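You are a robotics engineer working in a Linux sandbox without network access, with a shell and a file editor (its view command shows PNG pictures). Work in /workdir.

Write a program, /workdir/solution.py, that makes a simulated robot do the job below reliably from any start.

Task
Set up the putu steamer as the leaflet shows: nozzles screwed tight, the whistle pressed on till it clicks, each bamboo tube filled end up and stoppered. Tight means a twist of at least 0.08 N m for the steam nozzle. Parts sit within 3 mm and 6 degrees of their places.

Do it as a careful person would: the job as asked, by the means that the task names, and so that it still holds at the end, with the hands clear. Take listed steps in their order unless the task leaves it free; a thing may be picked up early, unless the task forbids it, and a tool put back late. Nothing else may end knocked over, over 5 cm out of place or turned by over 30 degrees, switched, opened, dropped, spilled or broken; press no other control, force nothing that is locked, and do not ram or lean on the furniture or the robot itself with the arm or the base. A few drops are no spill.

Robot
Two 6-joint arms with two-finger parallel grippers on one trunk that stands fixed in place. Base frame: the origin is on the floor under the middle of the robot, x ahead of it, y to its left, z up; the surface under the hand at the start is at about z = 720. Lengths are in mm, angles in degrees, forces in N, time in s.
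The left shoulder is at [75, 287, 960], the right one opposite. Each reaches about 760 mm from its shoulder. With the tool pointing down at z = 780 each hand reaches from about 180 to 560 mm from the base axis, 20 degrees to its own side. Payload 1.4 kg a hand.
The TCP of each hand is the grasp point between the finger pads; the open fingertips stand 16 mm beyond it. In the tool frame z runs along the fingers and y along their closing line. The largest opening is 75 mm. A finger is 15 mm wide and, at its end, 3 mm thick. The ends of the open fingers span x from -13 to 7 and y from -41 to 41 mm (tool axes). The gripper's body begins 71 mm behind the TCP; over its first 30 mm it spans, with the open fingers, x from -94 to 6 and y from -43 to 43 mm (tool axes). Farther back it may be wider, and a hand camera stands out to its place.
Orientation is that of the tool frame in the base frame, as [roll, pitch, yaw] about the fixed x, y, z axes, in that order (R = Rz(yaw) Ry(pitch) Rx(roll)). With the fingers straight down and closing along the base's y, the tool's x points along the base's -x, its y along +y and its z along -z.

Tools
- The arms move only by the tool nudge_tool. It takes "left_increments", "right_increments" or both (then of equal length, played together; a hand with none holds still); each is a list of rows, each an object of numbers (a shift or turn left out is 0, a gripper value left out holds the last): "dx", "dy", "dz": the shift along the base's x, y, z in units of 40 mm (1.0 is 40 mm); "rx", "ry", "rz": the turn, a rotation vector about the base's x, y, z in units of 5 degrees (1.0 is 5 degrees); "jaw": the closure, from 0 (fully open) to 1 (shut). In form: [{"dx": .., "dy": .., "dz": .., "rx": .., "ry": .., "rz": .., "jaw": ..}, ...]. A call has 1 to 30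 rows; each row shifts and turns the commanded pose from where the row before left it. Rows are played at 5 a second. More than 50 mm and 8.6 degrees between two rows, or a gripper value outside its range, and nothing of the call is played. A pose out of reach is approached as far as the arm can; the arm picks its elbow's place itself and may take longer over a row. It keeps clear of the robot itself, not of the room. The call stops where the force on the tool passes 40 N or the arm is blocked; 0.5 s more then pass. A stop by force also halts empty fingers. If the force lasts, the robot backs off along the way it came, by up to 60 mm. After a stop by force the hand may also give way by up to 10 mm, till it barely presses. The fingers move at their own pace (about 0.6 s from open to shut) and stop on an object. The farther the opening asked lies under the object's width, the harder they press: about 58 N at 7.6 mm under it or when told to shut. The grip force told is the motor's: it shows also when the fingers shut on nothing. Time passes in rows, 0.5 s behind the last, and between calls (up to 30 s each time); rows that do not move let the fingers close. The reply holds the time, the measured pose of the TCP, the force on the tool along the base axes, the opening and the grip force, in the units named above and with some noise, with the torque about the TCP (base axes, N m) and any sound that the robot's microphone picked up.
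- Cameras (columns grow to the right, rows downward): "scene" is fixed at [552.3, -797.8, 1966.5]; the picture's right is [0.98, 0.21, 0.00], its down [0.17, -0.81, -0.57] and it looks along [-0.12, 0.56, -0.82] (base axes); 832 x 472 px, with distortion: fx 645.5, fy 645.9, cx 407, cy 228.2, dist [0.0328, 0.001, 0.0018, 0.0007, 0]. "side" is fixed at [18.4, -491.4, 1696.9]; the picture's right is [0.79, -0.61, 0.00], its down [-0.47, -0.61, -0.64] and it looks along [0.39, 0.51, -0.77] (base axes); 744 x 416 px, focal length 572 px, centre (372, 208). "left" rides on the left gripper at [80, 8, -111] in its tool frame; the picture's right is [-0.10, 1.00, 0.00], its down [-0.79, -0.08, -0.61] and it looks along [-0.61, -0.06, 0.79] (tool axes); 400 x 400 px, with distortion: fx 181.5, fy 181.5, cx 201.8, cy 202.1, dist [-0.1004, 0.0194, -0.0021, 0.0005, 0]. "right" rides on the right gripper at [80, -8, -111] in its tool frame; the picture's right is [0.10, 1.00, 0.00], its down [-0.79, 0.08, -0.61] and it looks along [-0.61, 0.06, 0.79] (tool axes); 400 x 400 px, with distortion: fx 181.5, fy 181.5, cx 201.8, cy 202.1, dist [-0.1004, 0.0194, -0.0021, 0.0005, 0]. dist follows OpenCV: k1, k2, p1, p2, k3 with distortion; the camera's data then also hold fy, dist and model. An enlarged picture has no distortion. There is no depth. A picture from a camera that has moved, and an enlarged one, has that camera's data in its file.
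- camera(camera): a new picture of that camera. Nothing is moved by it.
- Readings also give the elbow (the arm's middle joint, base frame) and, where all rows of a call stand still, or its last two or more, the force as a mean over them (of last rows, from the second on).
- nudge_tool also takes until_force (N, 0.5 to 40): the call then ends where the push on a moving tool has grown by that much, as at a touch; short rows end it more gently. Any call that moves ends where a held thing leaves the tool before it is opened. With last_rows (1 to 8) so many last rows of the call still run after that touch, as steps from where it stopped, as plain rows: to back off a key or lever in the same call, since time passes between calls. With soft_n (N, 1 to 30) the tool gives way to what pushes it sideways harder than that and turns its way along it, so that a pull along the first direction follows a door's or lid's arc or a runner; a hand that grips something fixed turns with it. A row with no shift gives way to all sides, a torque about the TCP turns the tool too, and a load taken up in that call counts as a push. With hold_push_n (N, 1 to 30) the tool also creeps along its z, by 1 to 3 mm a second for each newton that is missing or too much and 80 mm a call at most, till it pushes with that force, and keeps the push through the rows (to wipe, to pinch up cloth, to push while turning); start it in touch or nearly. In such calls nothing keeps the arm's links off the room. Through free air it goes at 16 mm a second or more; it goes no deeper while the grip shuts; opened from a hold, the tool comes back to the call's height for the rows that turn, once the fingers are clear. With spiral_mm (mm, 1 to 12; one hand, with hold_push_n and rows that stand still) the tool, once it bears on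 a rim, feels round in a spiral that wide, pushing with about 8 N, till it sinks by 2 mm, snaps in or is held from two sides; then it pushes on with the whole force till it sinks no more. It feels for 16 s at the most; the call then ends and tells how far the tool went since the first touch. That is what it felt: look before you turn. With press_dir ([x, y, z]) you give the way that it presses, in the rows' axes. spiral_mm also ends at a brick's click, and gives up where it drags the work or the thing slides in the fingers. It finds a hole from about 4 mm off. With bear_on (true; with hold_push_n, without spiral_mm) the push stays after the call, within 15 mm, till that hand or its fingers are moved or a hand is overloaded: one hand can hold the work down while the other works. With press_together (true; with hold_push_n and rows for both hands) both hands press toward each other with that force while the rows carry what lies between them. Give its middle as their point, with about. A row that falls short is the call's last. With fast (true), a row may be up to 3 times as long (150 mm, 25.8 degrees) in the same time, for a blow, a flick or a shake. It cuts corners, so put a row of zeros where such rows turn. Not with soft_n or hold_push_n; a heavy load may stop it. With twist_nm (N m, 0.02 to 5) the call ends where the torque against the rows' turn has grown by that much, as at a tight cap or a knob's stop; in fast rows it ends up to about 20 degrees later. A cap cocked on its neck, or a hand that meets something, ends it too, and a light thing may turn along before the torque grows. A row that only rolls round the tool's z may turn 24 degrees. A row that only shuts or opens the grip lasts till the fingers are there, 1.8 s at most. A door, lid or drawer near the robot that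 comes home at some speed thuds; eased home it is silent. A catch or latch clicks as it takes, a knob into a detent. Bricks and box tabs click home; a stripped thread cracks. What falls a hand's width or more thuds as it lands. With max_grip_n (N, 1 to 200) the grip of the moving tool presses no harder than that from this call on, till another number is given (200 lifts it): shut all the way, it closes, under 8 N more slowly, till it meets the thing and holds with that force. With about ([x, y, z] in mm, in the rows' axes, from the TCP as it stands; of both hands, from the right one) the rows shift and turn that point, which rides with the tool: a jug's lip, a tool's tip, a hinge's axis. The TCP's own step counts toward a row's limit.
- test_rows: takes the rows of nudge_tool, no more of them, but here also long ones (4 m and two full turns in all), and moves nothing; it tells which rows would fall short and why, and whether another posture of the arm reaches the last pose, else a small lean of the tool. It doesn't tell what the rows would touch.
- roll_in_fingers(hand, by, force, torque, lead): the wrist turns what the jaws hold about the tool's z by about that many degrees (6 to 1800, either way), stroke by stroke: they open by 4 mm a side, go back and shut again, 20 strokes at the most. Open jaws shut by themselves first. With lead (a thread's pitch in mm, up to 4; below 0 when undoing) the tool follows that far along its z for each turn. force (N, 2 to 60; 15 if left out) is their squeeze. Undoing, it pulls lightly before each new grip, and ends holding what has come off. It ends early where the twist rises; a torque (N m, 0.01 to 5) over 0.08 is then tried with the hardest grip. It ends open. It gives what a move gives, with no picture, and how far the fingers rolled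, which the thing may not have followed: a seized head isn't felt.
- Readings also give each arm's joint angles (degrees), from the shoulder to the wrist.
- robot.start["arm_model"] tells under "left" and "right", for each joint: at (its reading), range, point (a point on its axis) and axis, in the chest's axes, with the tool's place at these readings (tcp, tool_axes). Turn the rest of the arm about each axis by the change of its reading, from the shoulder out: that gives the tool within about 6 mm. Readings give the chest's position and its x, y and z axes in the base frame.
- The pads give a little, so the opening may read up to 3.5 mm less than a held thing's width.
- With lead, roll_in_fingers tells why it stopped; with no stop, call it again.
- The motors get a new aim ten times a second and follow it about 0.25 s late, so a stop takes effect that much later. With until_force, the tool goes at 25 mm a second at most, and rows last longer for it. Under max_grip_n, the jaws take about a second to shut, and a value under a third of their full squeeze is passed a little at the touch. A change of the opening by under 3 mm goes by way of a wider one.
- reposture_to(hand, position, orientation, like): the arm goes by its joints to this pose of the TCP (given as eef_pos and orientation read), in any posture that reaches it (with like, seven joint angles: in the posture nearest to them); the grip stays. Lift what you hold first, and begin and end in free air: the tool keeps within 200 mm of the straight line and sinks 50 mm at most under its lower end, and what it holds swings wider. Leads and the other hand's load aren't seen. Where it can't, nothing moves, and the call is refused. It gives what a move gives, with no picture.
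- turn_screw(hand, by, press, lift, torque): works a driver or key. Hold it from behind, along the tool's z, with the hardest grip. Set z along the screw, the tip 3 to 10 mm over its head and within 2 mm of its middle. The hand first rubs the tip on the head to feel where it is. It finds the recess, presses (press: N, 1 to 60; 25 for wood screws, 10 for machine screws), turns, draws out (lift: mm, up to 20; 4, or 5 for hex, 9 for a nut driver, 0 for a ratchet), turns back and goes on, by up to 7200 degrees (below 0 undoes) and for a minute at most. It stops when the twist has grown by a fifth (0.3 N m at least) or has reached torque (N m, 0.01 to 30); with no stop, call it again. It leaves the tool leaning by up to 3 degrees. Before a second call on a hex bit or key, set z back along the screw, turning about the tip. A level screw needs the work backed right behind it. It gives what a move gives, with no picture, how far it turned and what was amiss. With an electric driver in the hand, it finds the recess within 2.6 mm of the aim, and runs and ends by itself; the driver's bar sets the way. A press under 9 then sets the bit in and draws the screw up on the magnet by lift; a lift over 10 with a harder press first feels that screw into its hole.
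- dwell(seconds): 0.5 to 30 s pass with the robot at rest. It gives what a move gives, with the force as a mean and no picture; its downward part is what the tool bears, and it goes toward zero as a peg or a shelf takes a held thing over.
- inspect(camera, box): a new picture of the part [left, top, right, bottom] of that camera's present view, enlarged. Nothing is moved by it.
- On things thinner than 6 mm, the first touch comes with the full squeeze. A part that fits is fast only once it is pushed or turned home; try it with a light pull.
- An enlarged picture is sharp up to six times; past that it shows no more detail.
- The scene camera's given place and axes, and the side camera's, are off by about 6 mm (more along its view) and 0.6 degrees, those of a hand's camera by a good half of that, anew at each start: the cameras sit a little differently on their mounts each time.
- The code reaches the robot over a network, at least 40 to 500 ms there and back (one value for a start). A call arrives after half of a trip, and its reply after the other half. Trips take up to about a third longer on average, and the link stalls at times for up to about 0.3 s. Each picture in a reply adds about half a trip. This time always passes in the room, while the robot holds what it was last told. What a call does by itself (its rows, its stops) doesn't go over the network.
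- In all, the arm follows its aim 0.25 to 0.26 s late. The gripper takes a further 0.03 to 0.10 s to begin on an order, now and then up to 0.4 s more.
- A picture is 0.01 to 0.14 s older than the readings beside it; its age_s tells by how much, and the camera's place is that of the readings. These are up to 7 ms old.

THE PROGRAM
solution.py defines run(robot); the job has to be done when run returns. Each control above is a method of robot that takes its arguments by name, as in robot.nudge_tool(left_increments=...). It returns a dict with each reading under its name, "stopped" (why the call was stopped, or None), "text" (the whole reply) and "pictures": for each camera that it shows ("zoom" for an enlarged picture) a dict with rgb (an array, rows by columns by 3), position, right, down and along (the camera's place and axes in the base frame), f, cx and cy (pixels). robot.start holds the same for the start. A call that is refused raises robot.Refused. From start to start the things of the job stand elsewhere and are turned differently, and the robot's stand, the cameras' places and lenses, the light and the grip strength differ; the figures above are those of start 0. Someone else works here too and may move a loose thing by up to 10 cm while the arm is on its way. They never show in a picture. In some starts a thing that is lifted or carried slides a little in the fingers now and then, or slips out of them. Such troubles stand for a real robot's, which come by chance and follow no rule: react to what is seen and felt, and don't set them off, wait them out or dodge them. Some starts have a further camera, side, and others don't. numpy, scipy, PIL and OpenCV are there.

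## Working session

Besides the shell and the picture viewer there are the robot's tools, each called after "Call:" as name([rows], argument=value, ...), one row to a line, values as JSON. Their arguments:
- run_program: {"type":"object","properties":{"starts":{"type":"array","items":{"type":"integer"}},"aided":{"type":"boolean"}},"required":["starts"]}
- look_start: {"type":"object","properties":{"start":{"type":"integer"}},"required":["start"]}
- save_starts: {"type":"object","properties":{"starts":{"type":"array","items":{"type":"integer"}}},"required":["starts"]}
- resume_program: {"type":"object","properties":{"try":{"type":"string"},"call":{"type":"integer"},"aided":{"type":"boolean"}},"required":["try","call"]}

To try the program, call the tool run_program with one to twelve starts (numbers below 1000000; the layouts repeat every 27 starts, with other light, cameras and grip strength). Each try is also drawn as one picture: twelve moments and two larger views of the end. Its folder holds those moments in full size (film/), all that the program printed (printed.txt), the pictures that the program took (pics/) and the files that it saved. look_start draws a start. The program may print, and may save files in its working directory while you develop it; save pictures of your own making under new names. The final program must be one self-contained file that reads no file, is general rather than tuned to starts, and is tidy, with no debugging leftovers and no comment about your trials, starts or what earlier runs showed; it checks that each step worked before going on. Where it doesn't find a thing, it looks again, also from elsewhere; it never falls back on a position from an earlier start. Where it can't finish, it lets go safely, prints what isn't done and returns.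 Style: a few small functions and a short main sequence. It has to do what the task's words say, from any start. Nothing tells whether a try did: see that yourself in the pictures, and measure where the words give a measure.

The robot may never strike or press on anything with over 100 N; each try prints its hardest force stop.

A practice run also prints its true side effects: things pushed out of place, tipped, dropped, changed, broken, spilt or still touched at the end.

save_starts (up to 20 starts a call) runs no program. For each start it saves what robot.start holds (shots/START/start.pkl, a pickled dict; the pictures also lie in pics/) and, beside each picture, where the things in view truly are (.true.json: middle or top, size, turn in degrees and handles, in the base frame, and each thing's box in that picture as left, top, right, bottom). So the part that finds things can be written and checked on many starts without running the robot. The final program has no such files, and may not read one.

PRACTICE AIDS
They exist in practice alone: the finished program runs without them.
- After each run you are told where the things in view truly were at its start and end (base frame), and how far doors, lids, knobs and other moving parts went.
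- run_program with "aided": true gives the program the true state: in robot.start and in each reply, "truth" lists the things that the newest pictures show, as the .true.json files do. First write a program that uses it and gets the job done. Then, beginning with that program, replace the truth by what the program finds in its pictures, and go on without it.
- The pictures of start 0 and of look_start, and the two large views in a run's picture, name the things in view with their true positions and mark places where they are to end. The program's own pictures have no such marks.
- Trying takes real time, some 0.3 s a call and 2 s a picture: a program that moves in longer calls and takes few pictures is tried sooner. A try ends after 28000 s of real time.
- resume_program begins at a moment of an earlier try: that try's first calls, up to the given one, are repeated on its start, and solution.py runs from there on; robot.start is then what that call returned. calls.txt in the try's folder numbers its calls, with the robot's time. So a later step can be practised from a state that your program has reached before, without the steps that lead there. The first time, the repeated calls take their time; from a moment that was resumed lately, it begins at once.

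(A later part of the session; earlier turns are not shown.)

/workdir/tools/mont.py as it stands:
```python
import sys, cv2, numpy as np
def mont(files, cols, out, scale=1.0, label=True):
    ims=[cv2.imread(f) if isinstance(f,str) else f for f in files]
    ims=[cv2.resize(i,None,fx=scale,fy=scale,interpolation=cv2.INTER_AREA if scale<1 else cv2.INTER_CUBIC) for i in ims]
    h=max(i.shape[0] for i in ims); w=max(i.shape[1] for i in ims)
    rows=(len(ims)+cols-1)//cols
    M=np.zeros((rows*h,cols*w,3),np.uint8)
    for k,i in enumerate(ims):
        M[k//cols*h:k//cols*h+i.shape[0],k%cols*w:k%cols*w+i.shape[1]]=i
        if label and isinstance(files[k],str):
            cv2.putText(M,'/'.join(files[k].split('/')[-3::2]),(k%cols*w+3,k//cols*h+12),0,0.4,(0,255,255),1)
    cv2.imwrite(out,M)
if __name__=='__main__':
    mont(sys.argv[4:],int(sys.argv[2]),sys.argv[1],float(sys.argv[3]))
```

View /workdir/v/a.png

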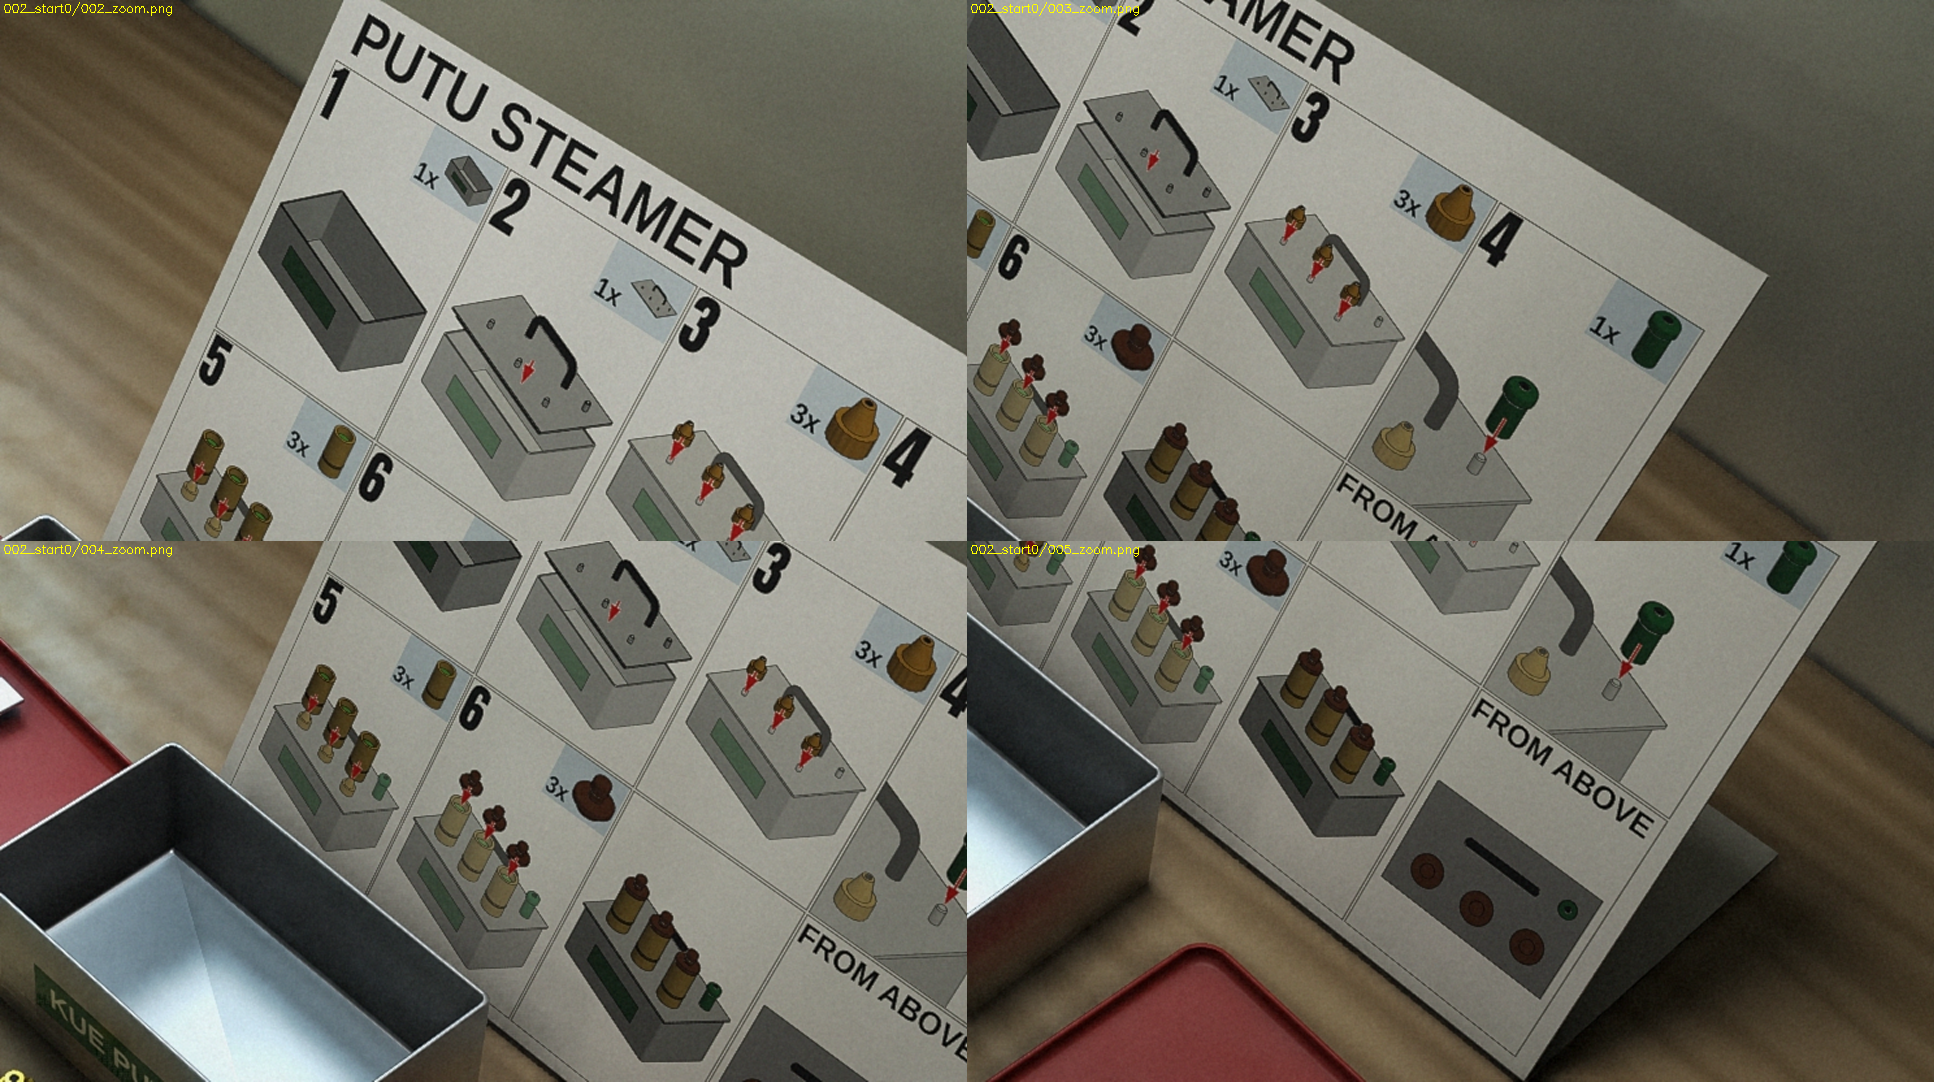

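View /workdir/v/b.png

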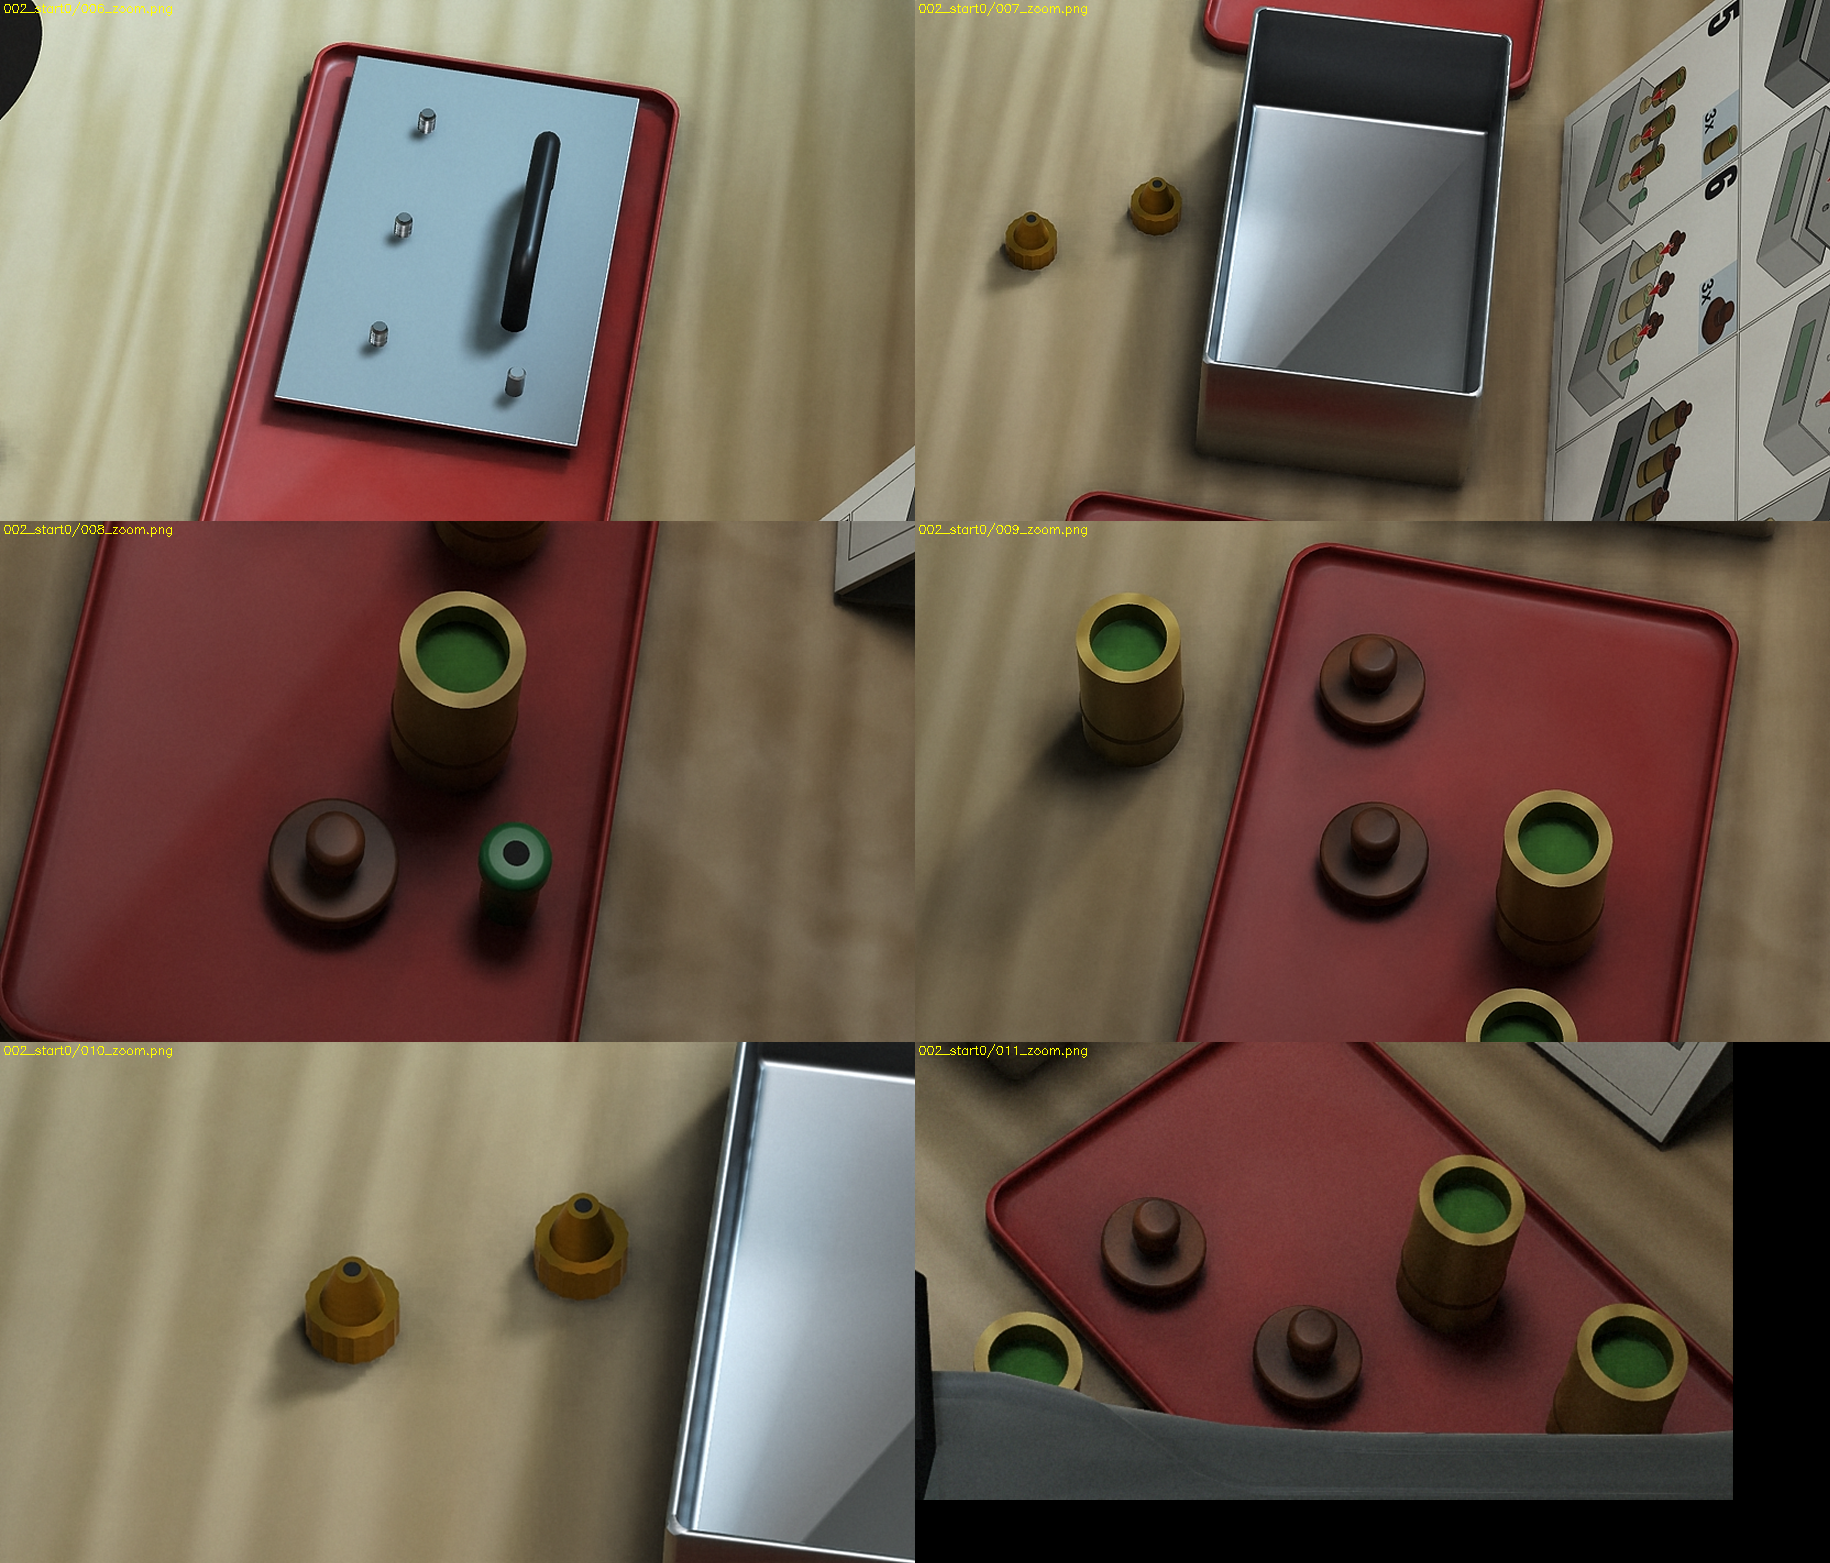

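```bash
cd /workdir && cat > tools/ov.py <<'EOF'
import pickle, json, cv2, numpy as np, sys
sys.path.insert(0,'tools')
from mont import mont
ims=[]
for s in range(14):
    d=pickle.load(open(f'shots/{s}/start.pkl','rb'))
    print('==',s,list(d['pictures']), d['left_eef_pos'], d['right_eef_pos'], d['chest position'])
    for c in ('scene','side'):
        if c in d['pictures']:
            p=d['pictures'][c]; print('  ',c,p['position'],p['along'],p['f'],p['rgb'].shape, p.get('dist'))
    p=d['pictures']['left']; print('   hand',p['f'],p['cx'],p['cy'],p['rgb'].shape,p.get('dist'))
    T={}
    for c in d['pictures']:
        for t in json.load(open(f'shots/{s}/pics/000_{c}.true.json'))['things']:
            T[(t['name'],tuple(t['centre']))]=t
    print('   '+'; '.join(f"{k[0].split()[-1]} {[int(x) for x in k[1]]}"+(f" y{t['yaw']:.0f} {t['size']}" if k[0].split()[-1] in('boiler','lid') else '')+(f" TILT{t['tilt']}" if t['tilt'] else '') for k,t in sorted(T.items())))
    ims.append(d['pictures']['scene']['rgb'][:,:,::-1].copy())
mont(ims[:8],2,'v/a.png',1.0); mont(ims[8:],2,'v/b.png',1.0)
EOF
python3 tools/ov.py
```

```text
== 0 ['scene', 'right', 'left', 'side'] [253.0, 100.6, 1010.3] [256.5, -468.9, 1017.2] [-0.1, 0.1, 960.1]
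   scene [ 552.3 -797.8 1966.5] [-0.1178  0.5556 -0.8231] 645.5 (472, 832, 3) [0.0328 0.001  0.0018 0.0007 0.    ]
   side [  18.4 -491.4 1696.9] [ 0.3939  0.5065 -0.767 ] 571.5 (416, 744, 3) None
   hand 181.5 201.8 202.1 (400, 400, 3) [-0.1004  0.0194 -0.0021  0.0005  0.    ]
   tube [360, -133, 752]; tube [527, -262, 756]; tube [527, -184, 756]; lid [505, 453, 750] y-91 [226.0, 136.0, 51.0]; boiler [517, 102, 760] y-87 [220.0, 130.0, 80.0]; tray [493, -216, 726]; nozzle [308, 294, 733]; nozzle [355, 94, 733]; nozzle [413, 128, 733]; whistle [553, -311, 742]; stopper [447, -106, 740]; stopper [461, -176, 740]; stopper [499, -315, 740]
== 1 ['scene', 'right', 'left', 'side'] [321.5, 89.8, 954.9] [344.5, -192.8, 954.6] [0.0, 0.0, 960.1]
   scene [ 728.5  594.7 1603.9] [-0.3307 -0.4846 -0.8099] 431.3 (472, 832, 3) [0.0328 0.001  0.0018 0.0007 0.    ]
   side [ 216.   925.5 1195.7] [ 0.2712 -0.8869 -0.374 ] 571.5 (416, 744, 3) None
   hand 181.5 201.8 202.1 (400, 400, 3) [-0.1004  0.0194 -0.0021  0.0005  0.    ]
   tube [520, -212, 756]; tube [523, -289, 756]; tube [525, -367, 756]; lid [508, 357, 750] y-88 [226.0, 136.0, 51.0]; boiler [521, -2, 760] y-88 [220.0, 130.0, 80.0]; tray [490, -323, 726]; tray [510, 312, 726]; nozzle [318, 206, 733]; nozzle [410, -25, 733]; nozzle [552, 175, 737]; whistle [457, -443, 742]; stopper [440, -214, 740]; stopper [443, -292, 740]; stopper [552, -447, 740]
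== 2 ['scene', 'right', 'left', 'side'] [297.3, 398.6, 951.3] [309.6, -245.4, 1021.7] [0.1, -0.1, 960.1]
   scene [-104.8  423.1 1649.7] [ 0.5241 -0.3509 -0.776 ] 597.3 (472, 832, 3) [0.0328 0.001  0.0018 0.0007 0.    ]
   side [ 642.2  651.9 1622.4] [-0.1685 -0.5818 -0.7957] 353.7 (416, 744, 3) None
   hand 181.5 201.8 202.1 (400, 400, 3) [-0.1004  0.0194 -0.0021  0.0005  0.    ]
   tube [360, -166, 752]; tube [430, -440, 756]; tube [527, -284, 756]; lid [399, 381, 750] y-75 [226.0, 136.0, 51.0]; boiler [521, -8, 760] y-89 [220.0, 130.0, 80.0]; tray [493, -316, 726]; tray [411, 338, 726]; nozzle [332, -54, 733]; nozzle [392, -15, 733]; nozzle [394, 96, 733]; whistle [364, -316, 738]; stopper [447, -206, 740]; stopper [454, -268, 740]; stopper [499, -544, 736]
== 3 ['scene', 'right', 'left', 'side'] [296.0, 154.8, 997.9] [338.6, -510.3, 954.8] [-0.0, 0.2, 960.1]
   scene [ 558.7  923.4 1425.6] [ 0.0102 -0.7646 -0.6444] 439.1 (472, 832, 3) [0.0328 0.001  0.0018 0.0007 0.    ]
   side [ -86.6  710.8 1425.9] [ 0.5671 -0.5674 -0.5971] 571.5 (416, 744, 3) None
   hand 181.5 201.8 202.1 (400, 400, 3) [-0.1004  0.0194 -0.0021  0.0005  0.    ]
   tube [516, -330, 756]; tube [567, -177, 756]; tube [574, -99, 756]; lid [494, 470, 750] y-102 [226.0, 136.0, 51.0]; boiler [564, 101, 760] y-94 [220.0, 130.0, 80.0]; tray [530, -206, 726]; tray [485, 426, 726]; nozzle [428, 150, 733]; nozzle [437, 90, 733]; nozzle [726, 345, 733]; whistle [572, -338, 742]; stopper [447, -448, 736]; stopper [493, -68, 740]; stopper [502, -174, 740]
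== 4 ['scene', 'right', 'left', 'side'] [325.7, 73.9, 954.9] [343.8, -238.1, 954.6] [-0.0, -0.0, 960.0]
   scene [ 819.1  789.1 1748.3] [-0.3195 -0.6185 -0.7179] 635.5 (472, 832, 3) [0.0328 0.001  0.0018 0.0007 0.    ]
   side [ 214.2 -294.4 1810.1] [ 0.1498  0.2028 -0.9677] 445.9 (416, 744, 3) None
   hand 181.5 201.8 202.1 (400, 400, 3) [-0.1004  0.0194 -0.0021  0.0005  0.    ]
   tube [316, -209, 752]; tube [527, -412, 756]; tube [527, -334, 756]; lid [499, 216, 750] y-99 [226.0, 136.0, 51.0]; boiler [523, -59, 760] y-97 [220.0, 130.0, 80.0]; tray [493, -366, 726]; tray [493, 254, 726]; nozzle [306, 125, 733]; nozzle [337, 200, 733]; nozzle [408, 9, 733]; whistle [565, -524, 742]; stopper [430, -254, 740]; stopper [614, -341, 736]; stopper [700, -387, 736]
== 5 ['scene', 'right', 'left', 'side'] [269.3, 53.3, 990.3] [219.8, -501.3, 1013.7] [0.0, -0.1, 959.9]
   scene [ 573.5 -906.3 1439.4] [-0.1643  0.7329 -0.6602] 521.8 (472, 832, 3) [0.0328 0.001  0.0018 0.0007 0.    ]
   side [ -34.9  938.8 1696.5] [ 0.4003 -0.692  -0.6008] 571.5 (416, 744, 3) None
   hand 181.5 201.8 202.1 (400, 400, 3) [-0.1004  0.0194 -0.0021  0.0005  0.    ]
   tube [479, -536, 752]; tube [484, -136, 752]; tube [627, -284, 756]; lid [608, 357, 750] y-88 [226.0, 136.0, 51.0]; boiler [614, -3, 760] y-95 [220.0, 130.0, 80.0]; nozzle [429, 226, 733]; nozzle [464, 101, 733]; nozzle [484, 231, 733]; whistle [558, -412, 742]; stopper [557, -183, 740]; stopper [566, -265, 740]; stopper [635, -439, 740]
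== 6 ['scene', 'right', 'left', 'side'] [362.6, 219.9, 954.9] [268.2, -454.2, 954.0] [-0.0, -0.1, 959.9]
   scene [ 839.2 1067.9 1723.4] [-0.2774 -0.6804 -0.6783] 637.4 (472, 832, 3) [0.0328 0.001  0.0018 0.0007 0.    ]
   side [-114.1 1341.1 1964.1] [ 0.318  -0.703  -0.6362] 571.5 (416, 744, 3) None
   hand 181.5 201.8 202.1 (400, 400, 3) [-0.1004  0.0194 -0.0021  0.0005  0.    ]
   tube [521, -300, 756]; tube [521, -222, 756]; tube [538, -141, 756]; lid [444, 461, 750] y-81 [226.0, 136.0, 51.0]; boiler [530, 97, 760] y-88 [220.0, 130.0, 80.0]; tray [487, -254, 726]; tray [451, 417, 726]; nozzle [399, 222, 733]; nozzle [413, 107, 733]; nozzle [676, 331, 733]; whistle [521, -365, 742]; stopper [441, -222, 740]; stopper [454, -107, 740]; stopper [626, -272, 736]
== 7 ['scene', 'right', 'left', 'side'] [320.4, 93.9, 954.7] [234.0, -489.3, 1013.9] [-0.0, 0.1, 960.0]
   scene [ 231.7 -618.1 1667.1] [ 0.2465  0.5093 -0.8245] 581.8 (472, 832, 3) [0.0328 0.001  0.0018 0.0007 0.    ]
   side [ 766.5  794.5 1933.7] [-0.1904 -0.5415 -0.8188] 534.2 (416, 744, 3) None
   hand 181.5 201.8 202.1 (400, 400, 3) [-0.1004  0.0194 -0.0021  0.0005  0.    ]
   tube [373, -160, 752]; tube [577, -284, 756]; tube [582, -348, 756]; lid [513, 351, 750] y-87 [226.0, 136.0, 51.0]; boiler [563, -10, 760] y-85 [220.0, 130.0, 80.0]; tray [515, 306, 726]; nozzle [397, -98, 733]; nozzle [436, 40, 733]; nozzle [562, 158, 737]; whistle [490, -424, 742]; stopper [497, -362, 740]; stopper [497, -284, 740]; stopper [497, -206, 740]
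== 8 ['scene', 'right', 'left', 'side'] [319.9, 94.5, 955.1] [316.7, -236.1, 991.8] [0.0, -0.1, 959.8]
   scene [ 760.8 -481.9 1675.1] [-0.3924  0.3966 -0.8299] 540.3 (472, 832, 3) [0.0328 0.001  0.0018 0.0007 0.    ]
   side [  242.1 -1146.5  1541.9] [ 0.1333  0.8041 -0.5794] 571.5 (416, 744, 3) None
   hand 181.5 201.8 202.1 (400, 400, 3) [-0.1004  0.0194 -0.0021  0.0005  0.    ]
   tube [451, -429, 756]; tube [522, -294, 756]; tube [550, -189, 756]; lid [493, 349, 750] y-90 [226.0, 136.0, 51.0]; boiler [527, -7, 760] y-83 [220.0, 130.0, 80.0]; tray [493, -316, 726]; tray [493, 304, 726]; nozzle [362, 235, 733]; nozzle [411, -74, 733]; nozzle [702, 324, 733]; whistle [362, -474, 738]; stopper [447, -362, 740]; stopper [447, -186, 740]; stopper [455, -272, 740]
== 9 ['scene', 'right', 'left', 'side'] [297.1, 154.9, 986.2] [357.9, -479.0, 953.1] [-0.0, -0.1, 960.1]
   scene [-1.2000e+00 -3.5080e+02  1.7477e+03] [ 0.3923  0.4263 -0.8151] 645.5 (472, 832, 3) [0.0328 0.001  0.0018 0.0007 0.    ]
   side [ 141.8  864.6 1544.3] [ 0.3231 -0.6117 -0.7222] 536.0 (416, 744, 3) None
   hand 181.5 201.8 202.1 (400, 400, 3) [-0.1004  0.0194 -0.0021  0.0005  0.    ]
   tube [518, -237, 756]; tube [527, -134, 756]; tube [527, -56, 756]; lid [508, 547, 750] y-91 [226.0, 136.0, 51.0]; boiler [515, 148, 760] y-90 [220.0, 130.0, 80.0]; tray [493, -166, 726]; nozzle [285, 310, 733]; nozzle [408, 184, 733]; nozzle [419, 352, 738]; whistle [714, -155, 738]; stopper [433, -261, 740]; stopper [457, -30, 740]; stopper [461, -134, 740]
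== 10 ['scene', 'right', 'left', 'side'] [304.2, 135.9, 1004.6] [309.3, -129.8, 975.8] [0.3, -0.0, 960.1]
   scene [ -93.1  850.  1365.2] [ 0.572  -0.6481 -0.5027] 645.5 (472, 832, 3) [0.0328 0.001  0.0018 0.0007 0.    ]
   side [ 535.5  982.1 1364.7] [-0.0477 -0.8041 -0.5926] 419.7 (416, 744, 3) None
   hand 181.5 201.8 202.1 (400, 400, 3) [-0.1004  0.0194 -0.0021  0.0005  0.    ]
   tube [521, -259, 756]; tube [525, -161, 756]; tube [530, -83, 756]; lid [493, 499, 750] y-90 [226.0, 136.0, 51.0]; boiler [527, 143, 760] y-89 [220.0, 130.0, 80.0]; tray [488, -191, 726]; nozzle [302, 287, 733]; nozzle [389, 113, 733]; nozzle [691, 415, 733]; whistle [271, -186, 738]; stopper [415, -270, 740]; stopper [438, -86, 740]; stopper [445, -155, 740]
== 11 ['scene', 'right', 'left', 'side'] [269.4, 45.2, 955.0] [306.5, -248.5, 1000.4] [-0.1, 0.0, 960.0]
   scene [ 362.4  669.7 1589.9] [ 0.0955 -0.6353 -0.7664] 433.8 (472, 832, 3) [0.0328 0.001  0.0018 0.0007 0.    ]
   side [ 564.  -880.4 1840.5] [-0.0586  0.6026 -0.7959] 571.5 (416, 744, 3) None
   hand 181.5 201.8 202.1 (400, 400, 3) [-0.1004  0.0194 -0.0021  0.0005  0.    ]
   tube [389, -191, 752]; tube [556, -404, 756]; tube [577, -284, 756]; lid [558, 349, 750] y-90 [226.0, 136.0, 51.0]; boiler [574, -2, 760] y-96 [220.0, 130.0, 80.0]; tray [543, -316, 726]; nozzle [369, 179, 733]; nozzle [399, -38, 733]; nozzle [403, 9, 733]; whistle [316, -275, 738]; stopper [494, -166, 740]; stopper [497, -362, 740]; stopper [505, -294, 740]
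== 12 ['scene', 'right', 'left', 'side'] [274.6, 1.0, 954.8] [193.6, -523.5, 977.2] [-0.1, 0.1, 959.9]
   scene [ 271.3 -653.  1664. ] [ 0.1201  0.4999 -0.8577] 507.2 (472, 832, 3) [0.0328 0.001  0.0018 0.0007 0.    ]
   side [ -10.6 -274.5 2149.3] [ 0.3099  0.1164 -0.9436] 571.5 (416, 744, 3) None
   hand 181.5 201.8 202.1 (400, 400, 3) [-0.1004  0.0194 -0.0021  0.0005  0.    ]
   tube [498, -229, 756]; tube [517, -422, 756]; tube [527, -334, 756]; lid [498, 294, 750] y-93 [226.0, 136.0, 51.0]; boiler [529, -59, 760] y-94 [220.0, 130.0, 80.0]; tray [493, -366, 726]; tray [496, 249, 726]; nozzle [298, 125, 733]; nozzle [383, -68, 733]; nozzle [547, 128, 737]; whistle [567, -464, 742]; stopper [425, -263, 740]; stopper [457, -352, 740]; stopper [496, -494, 740]
== 13 ['scene', 'right', 'left', 'side'] [306.4, 129.3, 955.2] [313.4, -543.4, 954.5] [-0.0, 0.0, 960.0]
   scene [  37.9  626.5 1998.2] [ 0.3044 -0.4408 -0.8444] 635.0 (472, 832, 3) [0.0328 0.001  0.0018 0.0007 0.    ]
   side [ 788.9  431.8 1714.3] [-0.3505 -0.3196 -0.8803] 419.7 (416, 744, 3) None
   hand 181.5 201.8 202.1 (400, 400, 3) [-0.1004  0.0194 -0.0021  0.0005  0.    ]
   tube [563, -268, 756]; tube [563, -190, 756]; tube [564, -346, 756]; lid [543, 349, 750] y-90 [226.0, 136.0, 51.0]; boiler [581, 0, 760] y-88 [220.0, 130.0, 80.0]; tray [529, -300, 726]; tray [543, 304, 726]; nozzle [395, 216, 733]; nozzle [436, 366, 733]; nozzle [474, 96, 733]; whistle [535, -509, 738]; stopper [483, -269, 740]; stopper [483, -191, 740]; stopper [584, -436, 740]
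```

View /workdir/v/a.png

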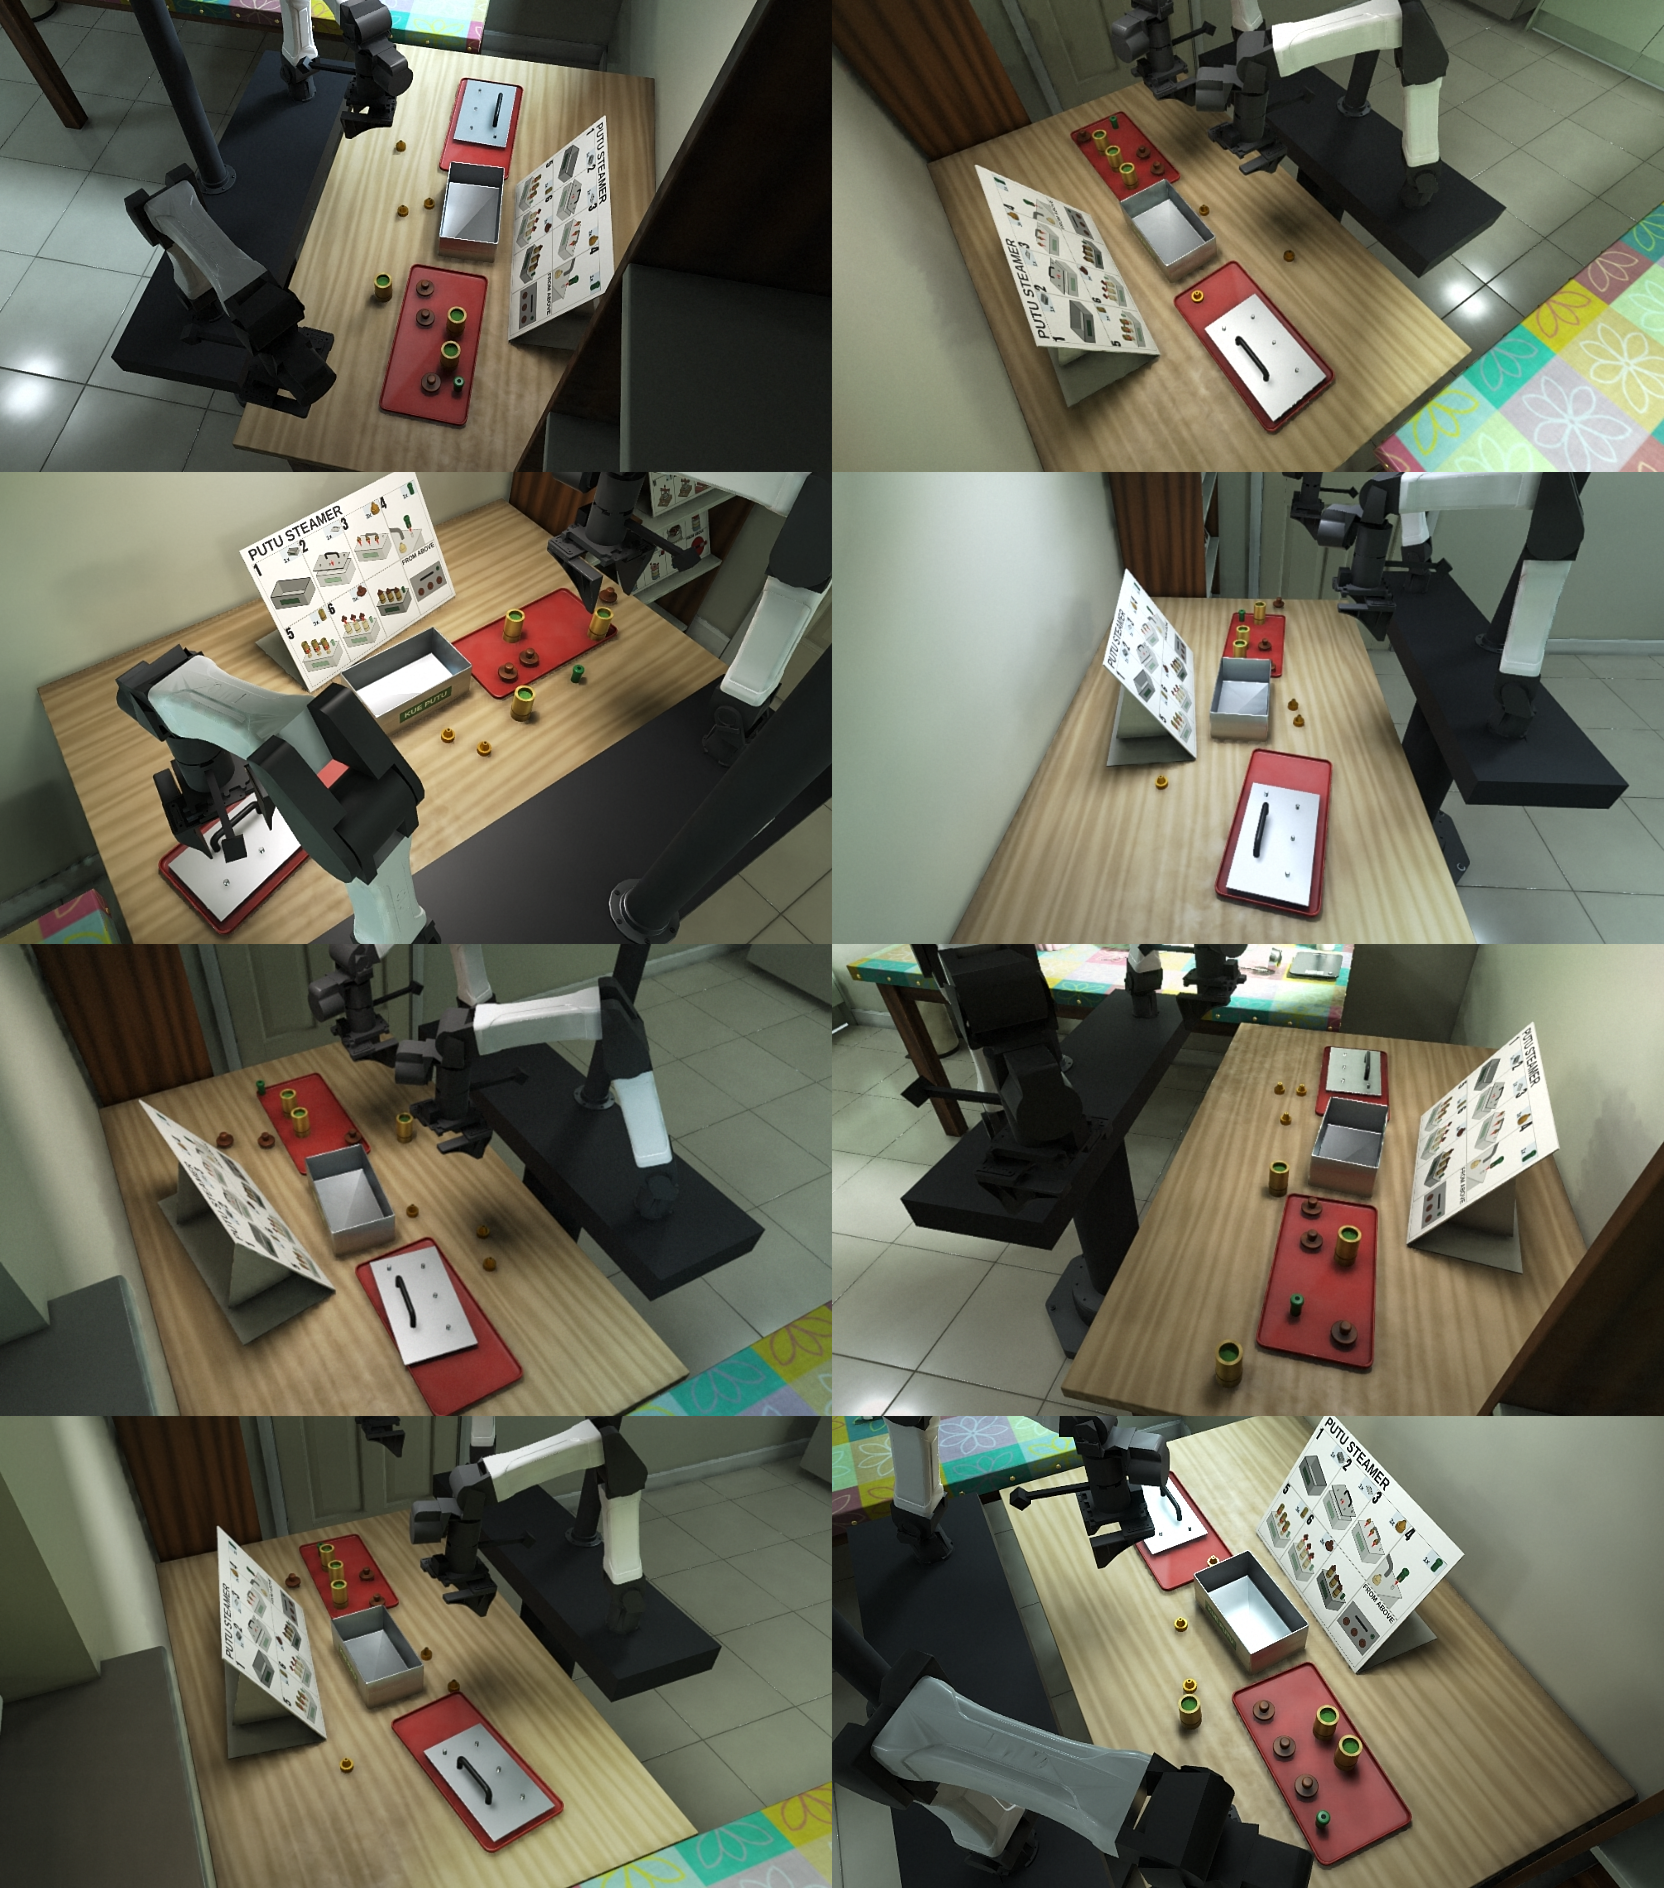

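View /workdir/v/b.png

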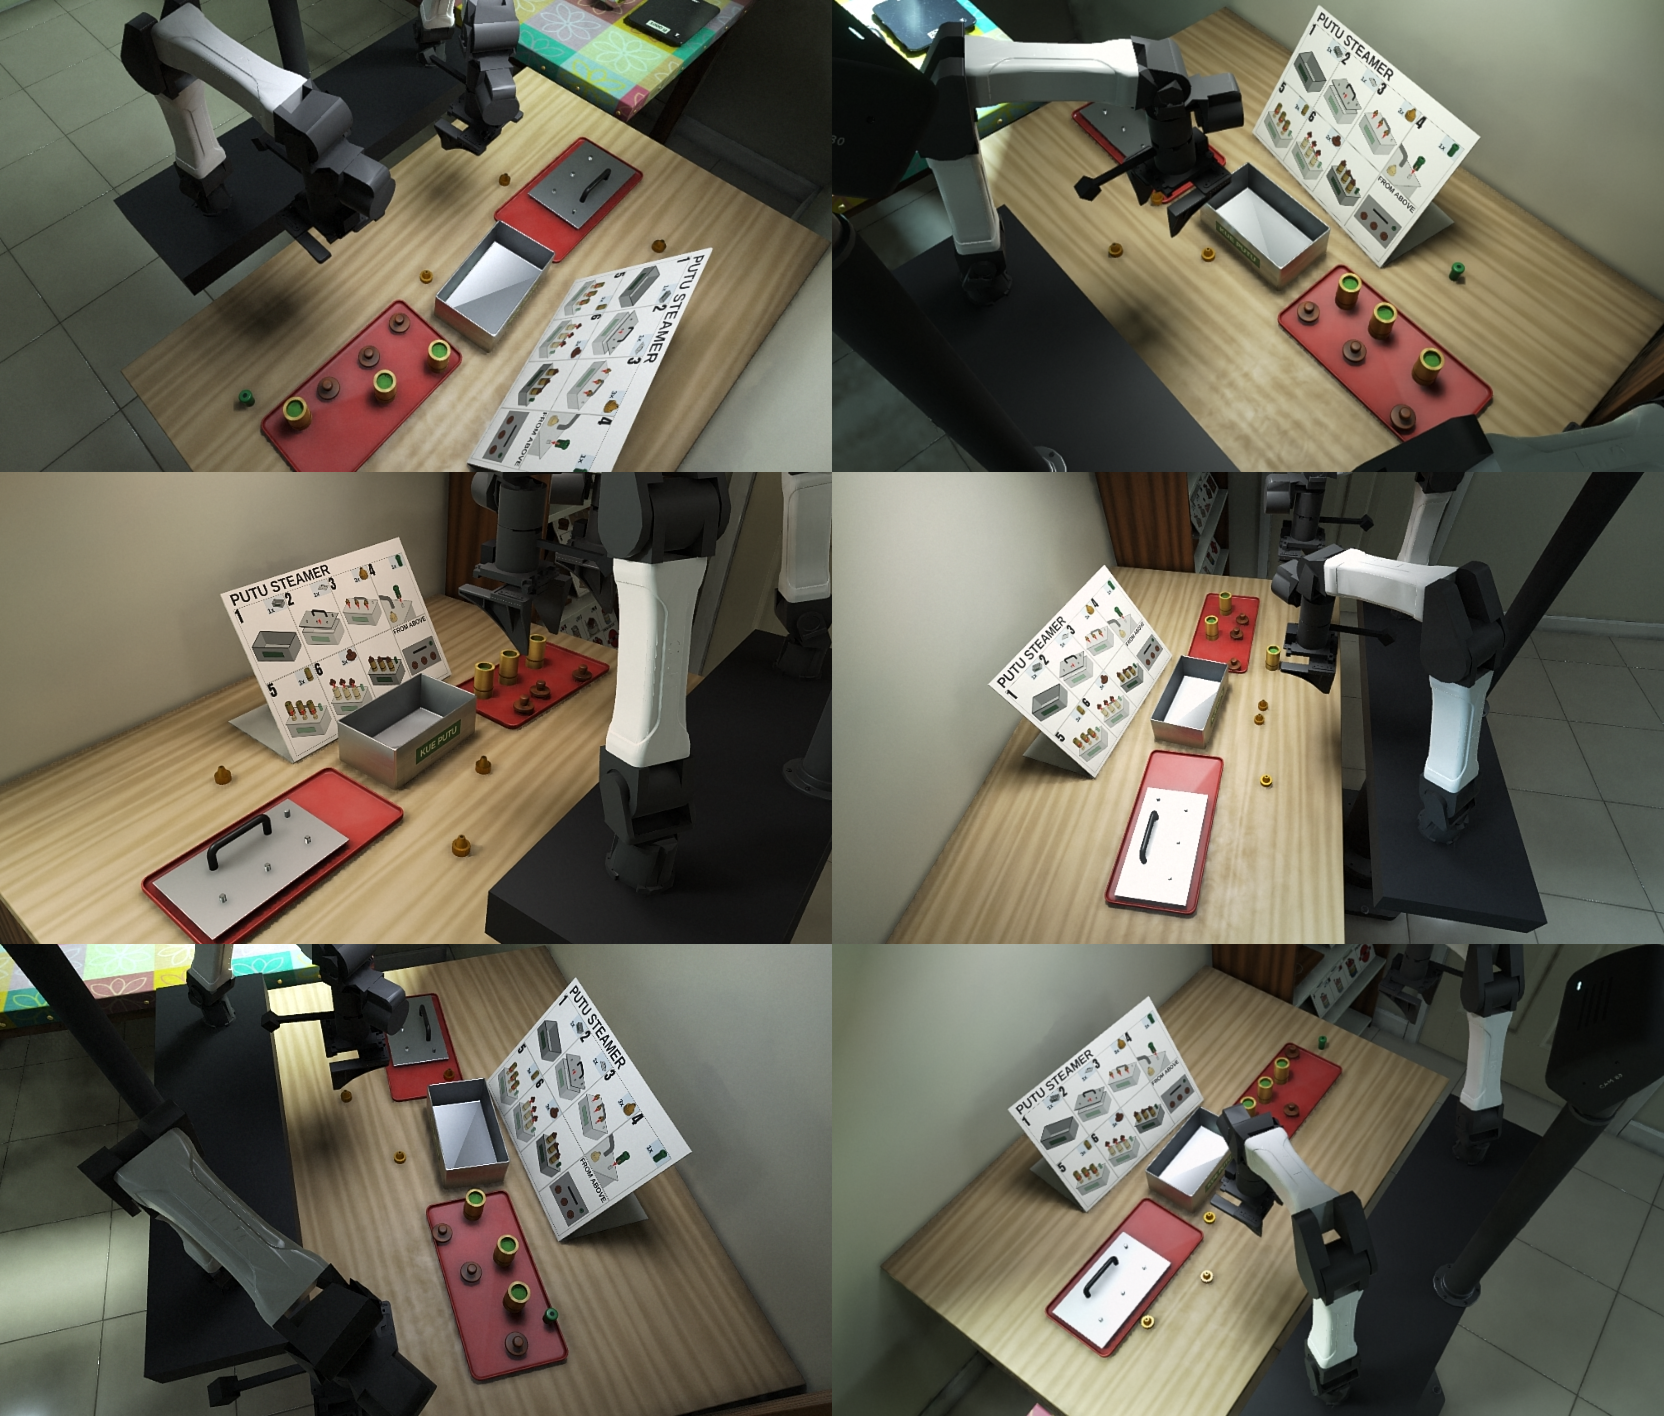

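```bash
cd /workdir && cat > solution.py <<'EOF'
import numpy as np, pickle, time, os
from scipy.spatial.transform import Rotation as Rot
LOG=[]
def run(robot):
    last=[robot.start]
    print(os.getcwd(), os.cpu_count())
    def call(name, **k):
        t=time.time()
        r=getattr(robot,name)(**k)
        LOG.append((name,k,r))
        if 'left_eef_pos' in r: last[0]=r
        print(name, 'real %.2f'%(time.time()-t), list(r.get('pictures',{})), r.get('clock'), r.get('left_eef_pos'), r.get('left_orientation'), r.get('left_contact_force'), r.get('left_width'), r.get('stopped'))
        return r
    def rel(d, n=None, jaw=None, **k):
        d=np.array(d,float); n=n or max(1,int(np.ceil(np.linalg.norm(d)/30)))
        row=dict(dx=d[0]/40/n,dy=d[1]/40/n,dz=d[2]/40/n)
        if jaw is not None: row['jaw']=jaw
        print('  rel',d,end=' ')
        return call('nudge_tool',left_increments=[row]*n,**k)
    r=rel([0,0,0]); print(r['text']); print(r.keys())
    rel([0,0,0]); rel([0,0,0])
    rel([220,350,-60])
    r=call('camera',camera='left'); print(r['text'], r.keys())
    rel([0,0,-80])
    call('camera',camera='left')
    rel([0,0,-70])
    call('camera',camera='left')
    r=call('inspect',camera='left',box=[100,100,300,300]); print(r['text'], {k:(v if k!='rgb' else v.shape) for k,v in r['pictures']['zoom'].items()})
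    r=call('inspect',camera='left',box=[0,0,400,400]); print(r['text'], {k:(v if k!='rgb' else v.shape) for k,v in r['pictures']['zoom'].items()})
    rel([0,0,0],jaw=0.65)
    call('inspect',camera='left',box=[130,130,270,270])
    rel([0,0,0],jaw=1)
    call('camera',camera='left')
    call('inspect',camera='left',box=[150,150,250,250])
    for ax in range(3):
        for s in (1,1,1,1,1,1,-1,-1,-1,-1,-1,-1,-1,-1,-1,-1):
            d=np.zeros(3); d[ax]=s; rel(d)
    r=call('dwell',seconds=3); print(r['text'])
    r=call('test_rows',left_increments=[dict(dx=10)]); print(r)
    pickle.dump(LOG,open('log.pkl','wb'))
EOF
```

```text
(no output)
```

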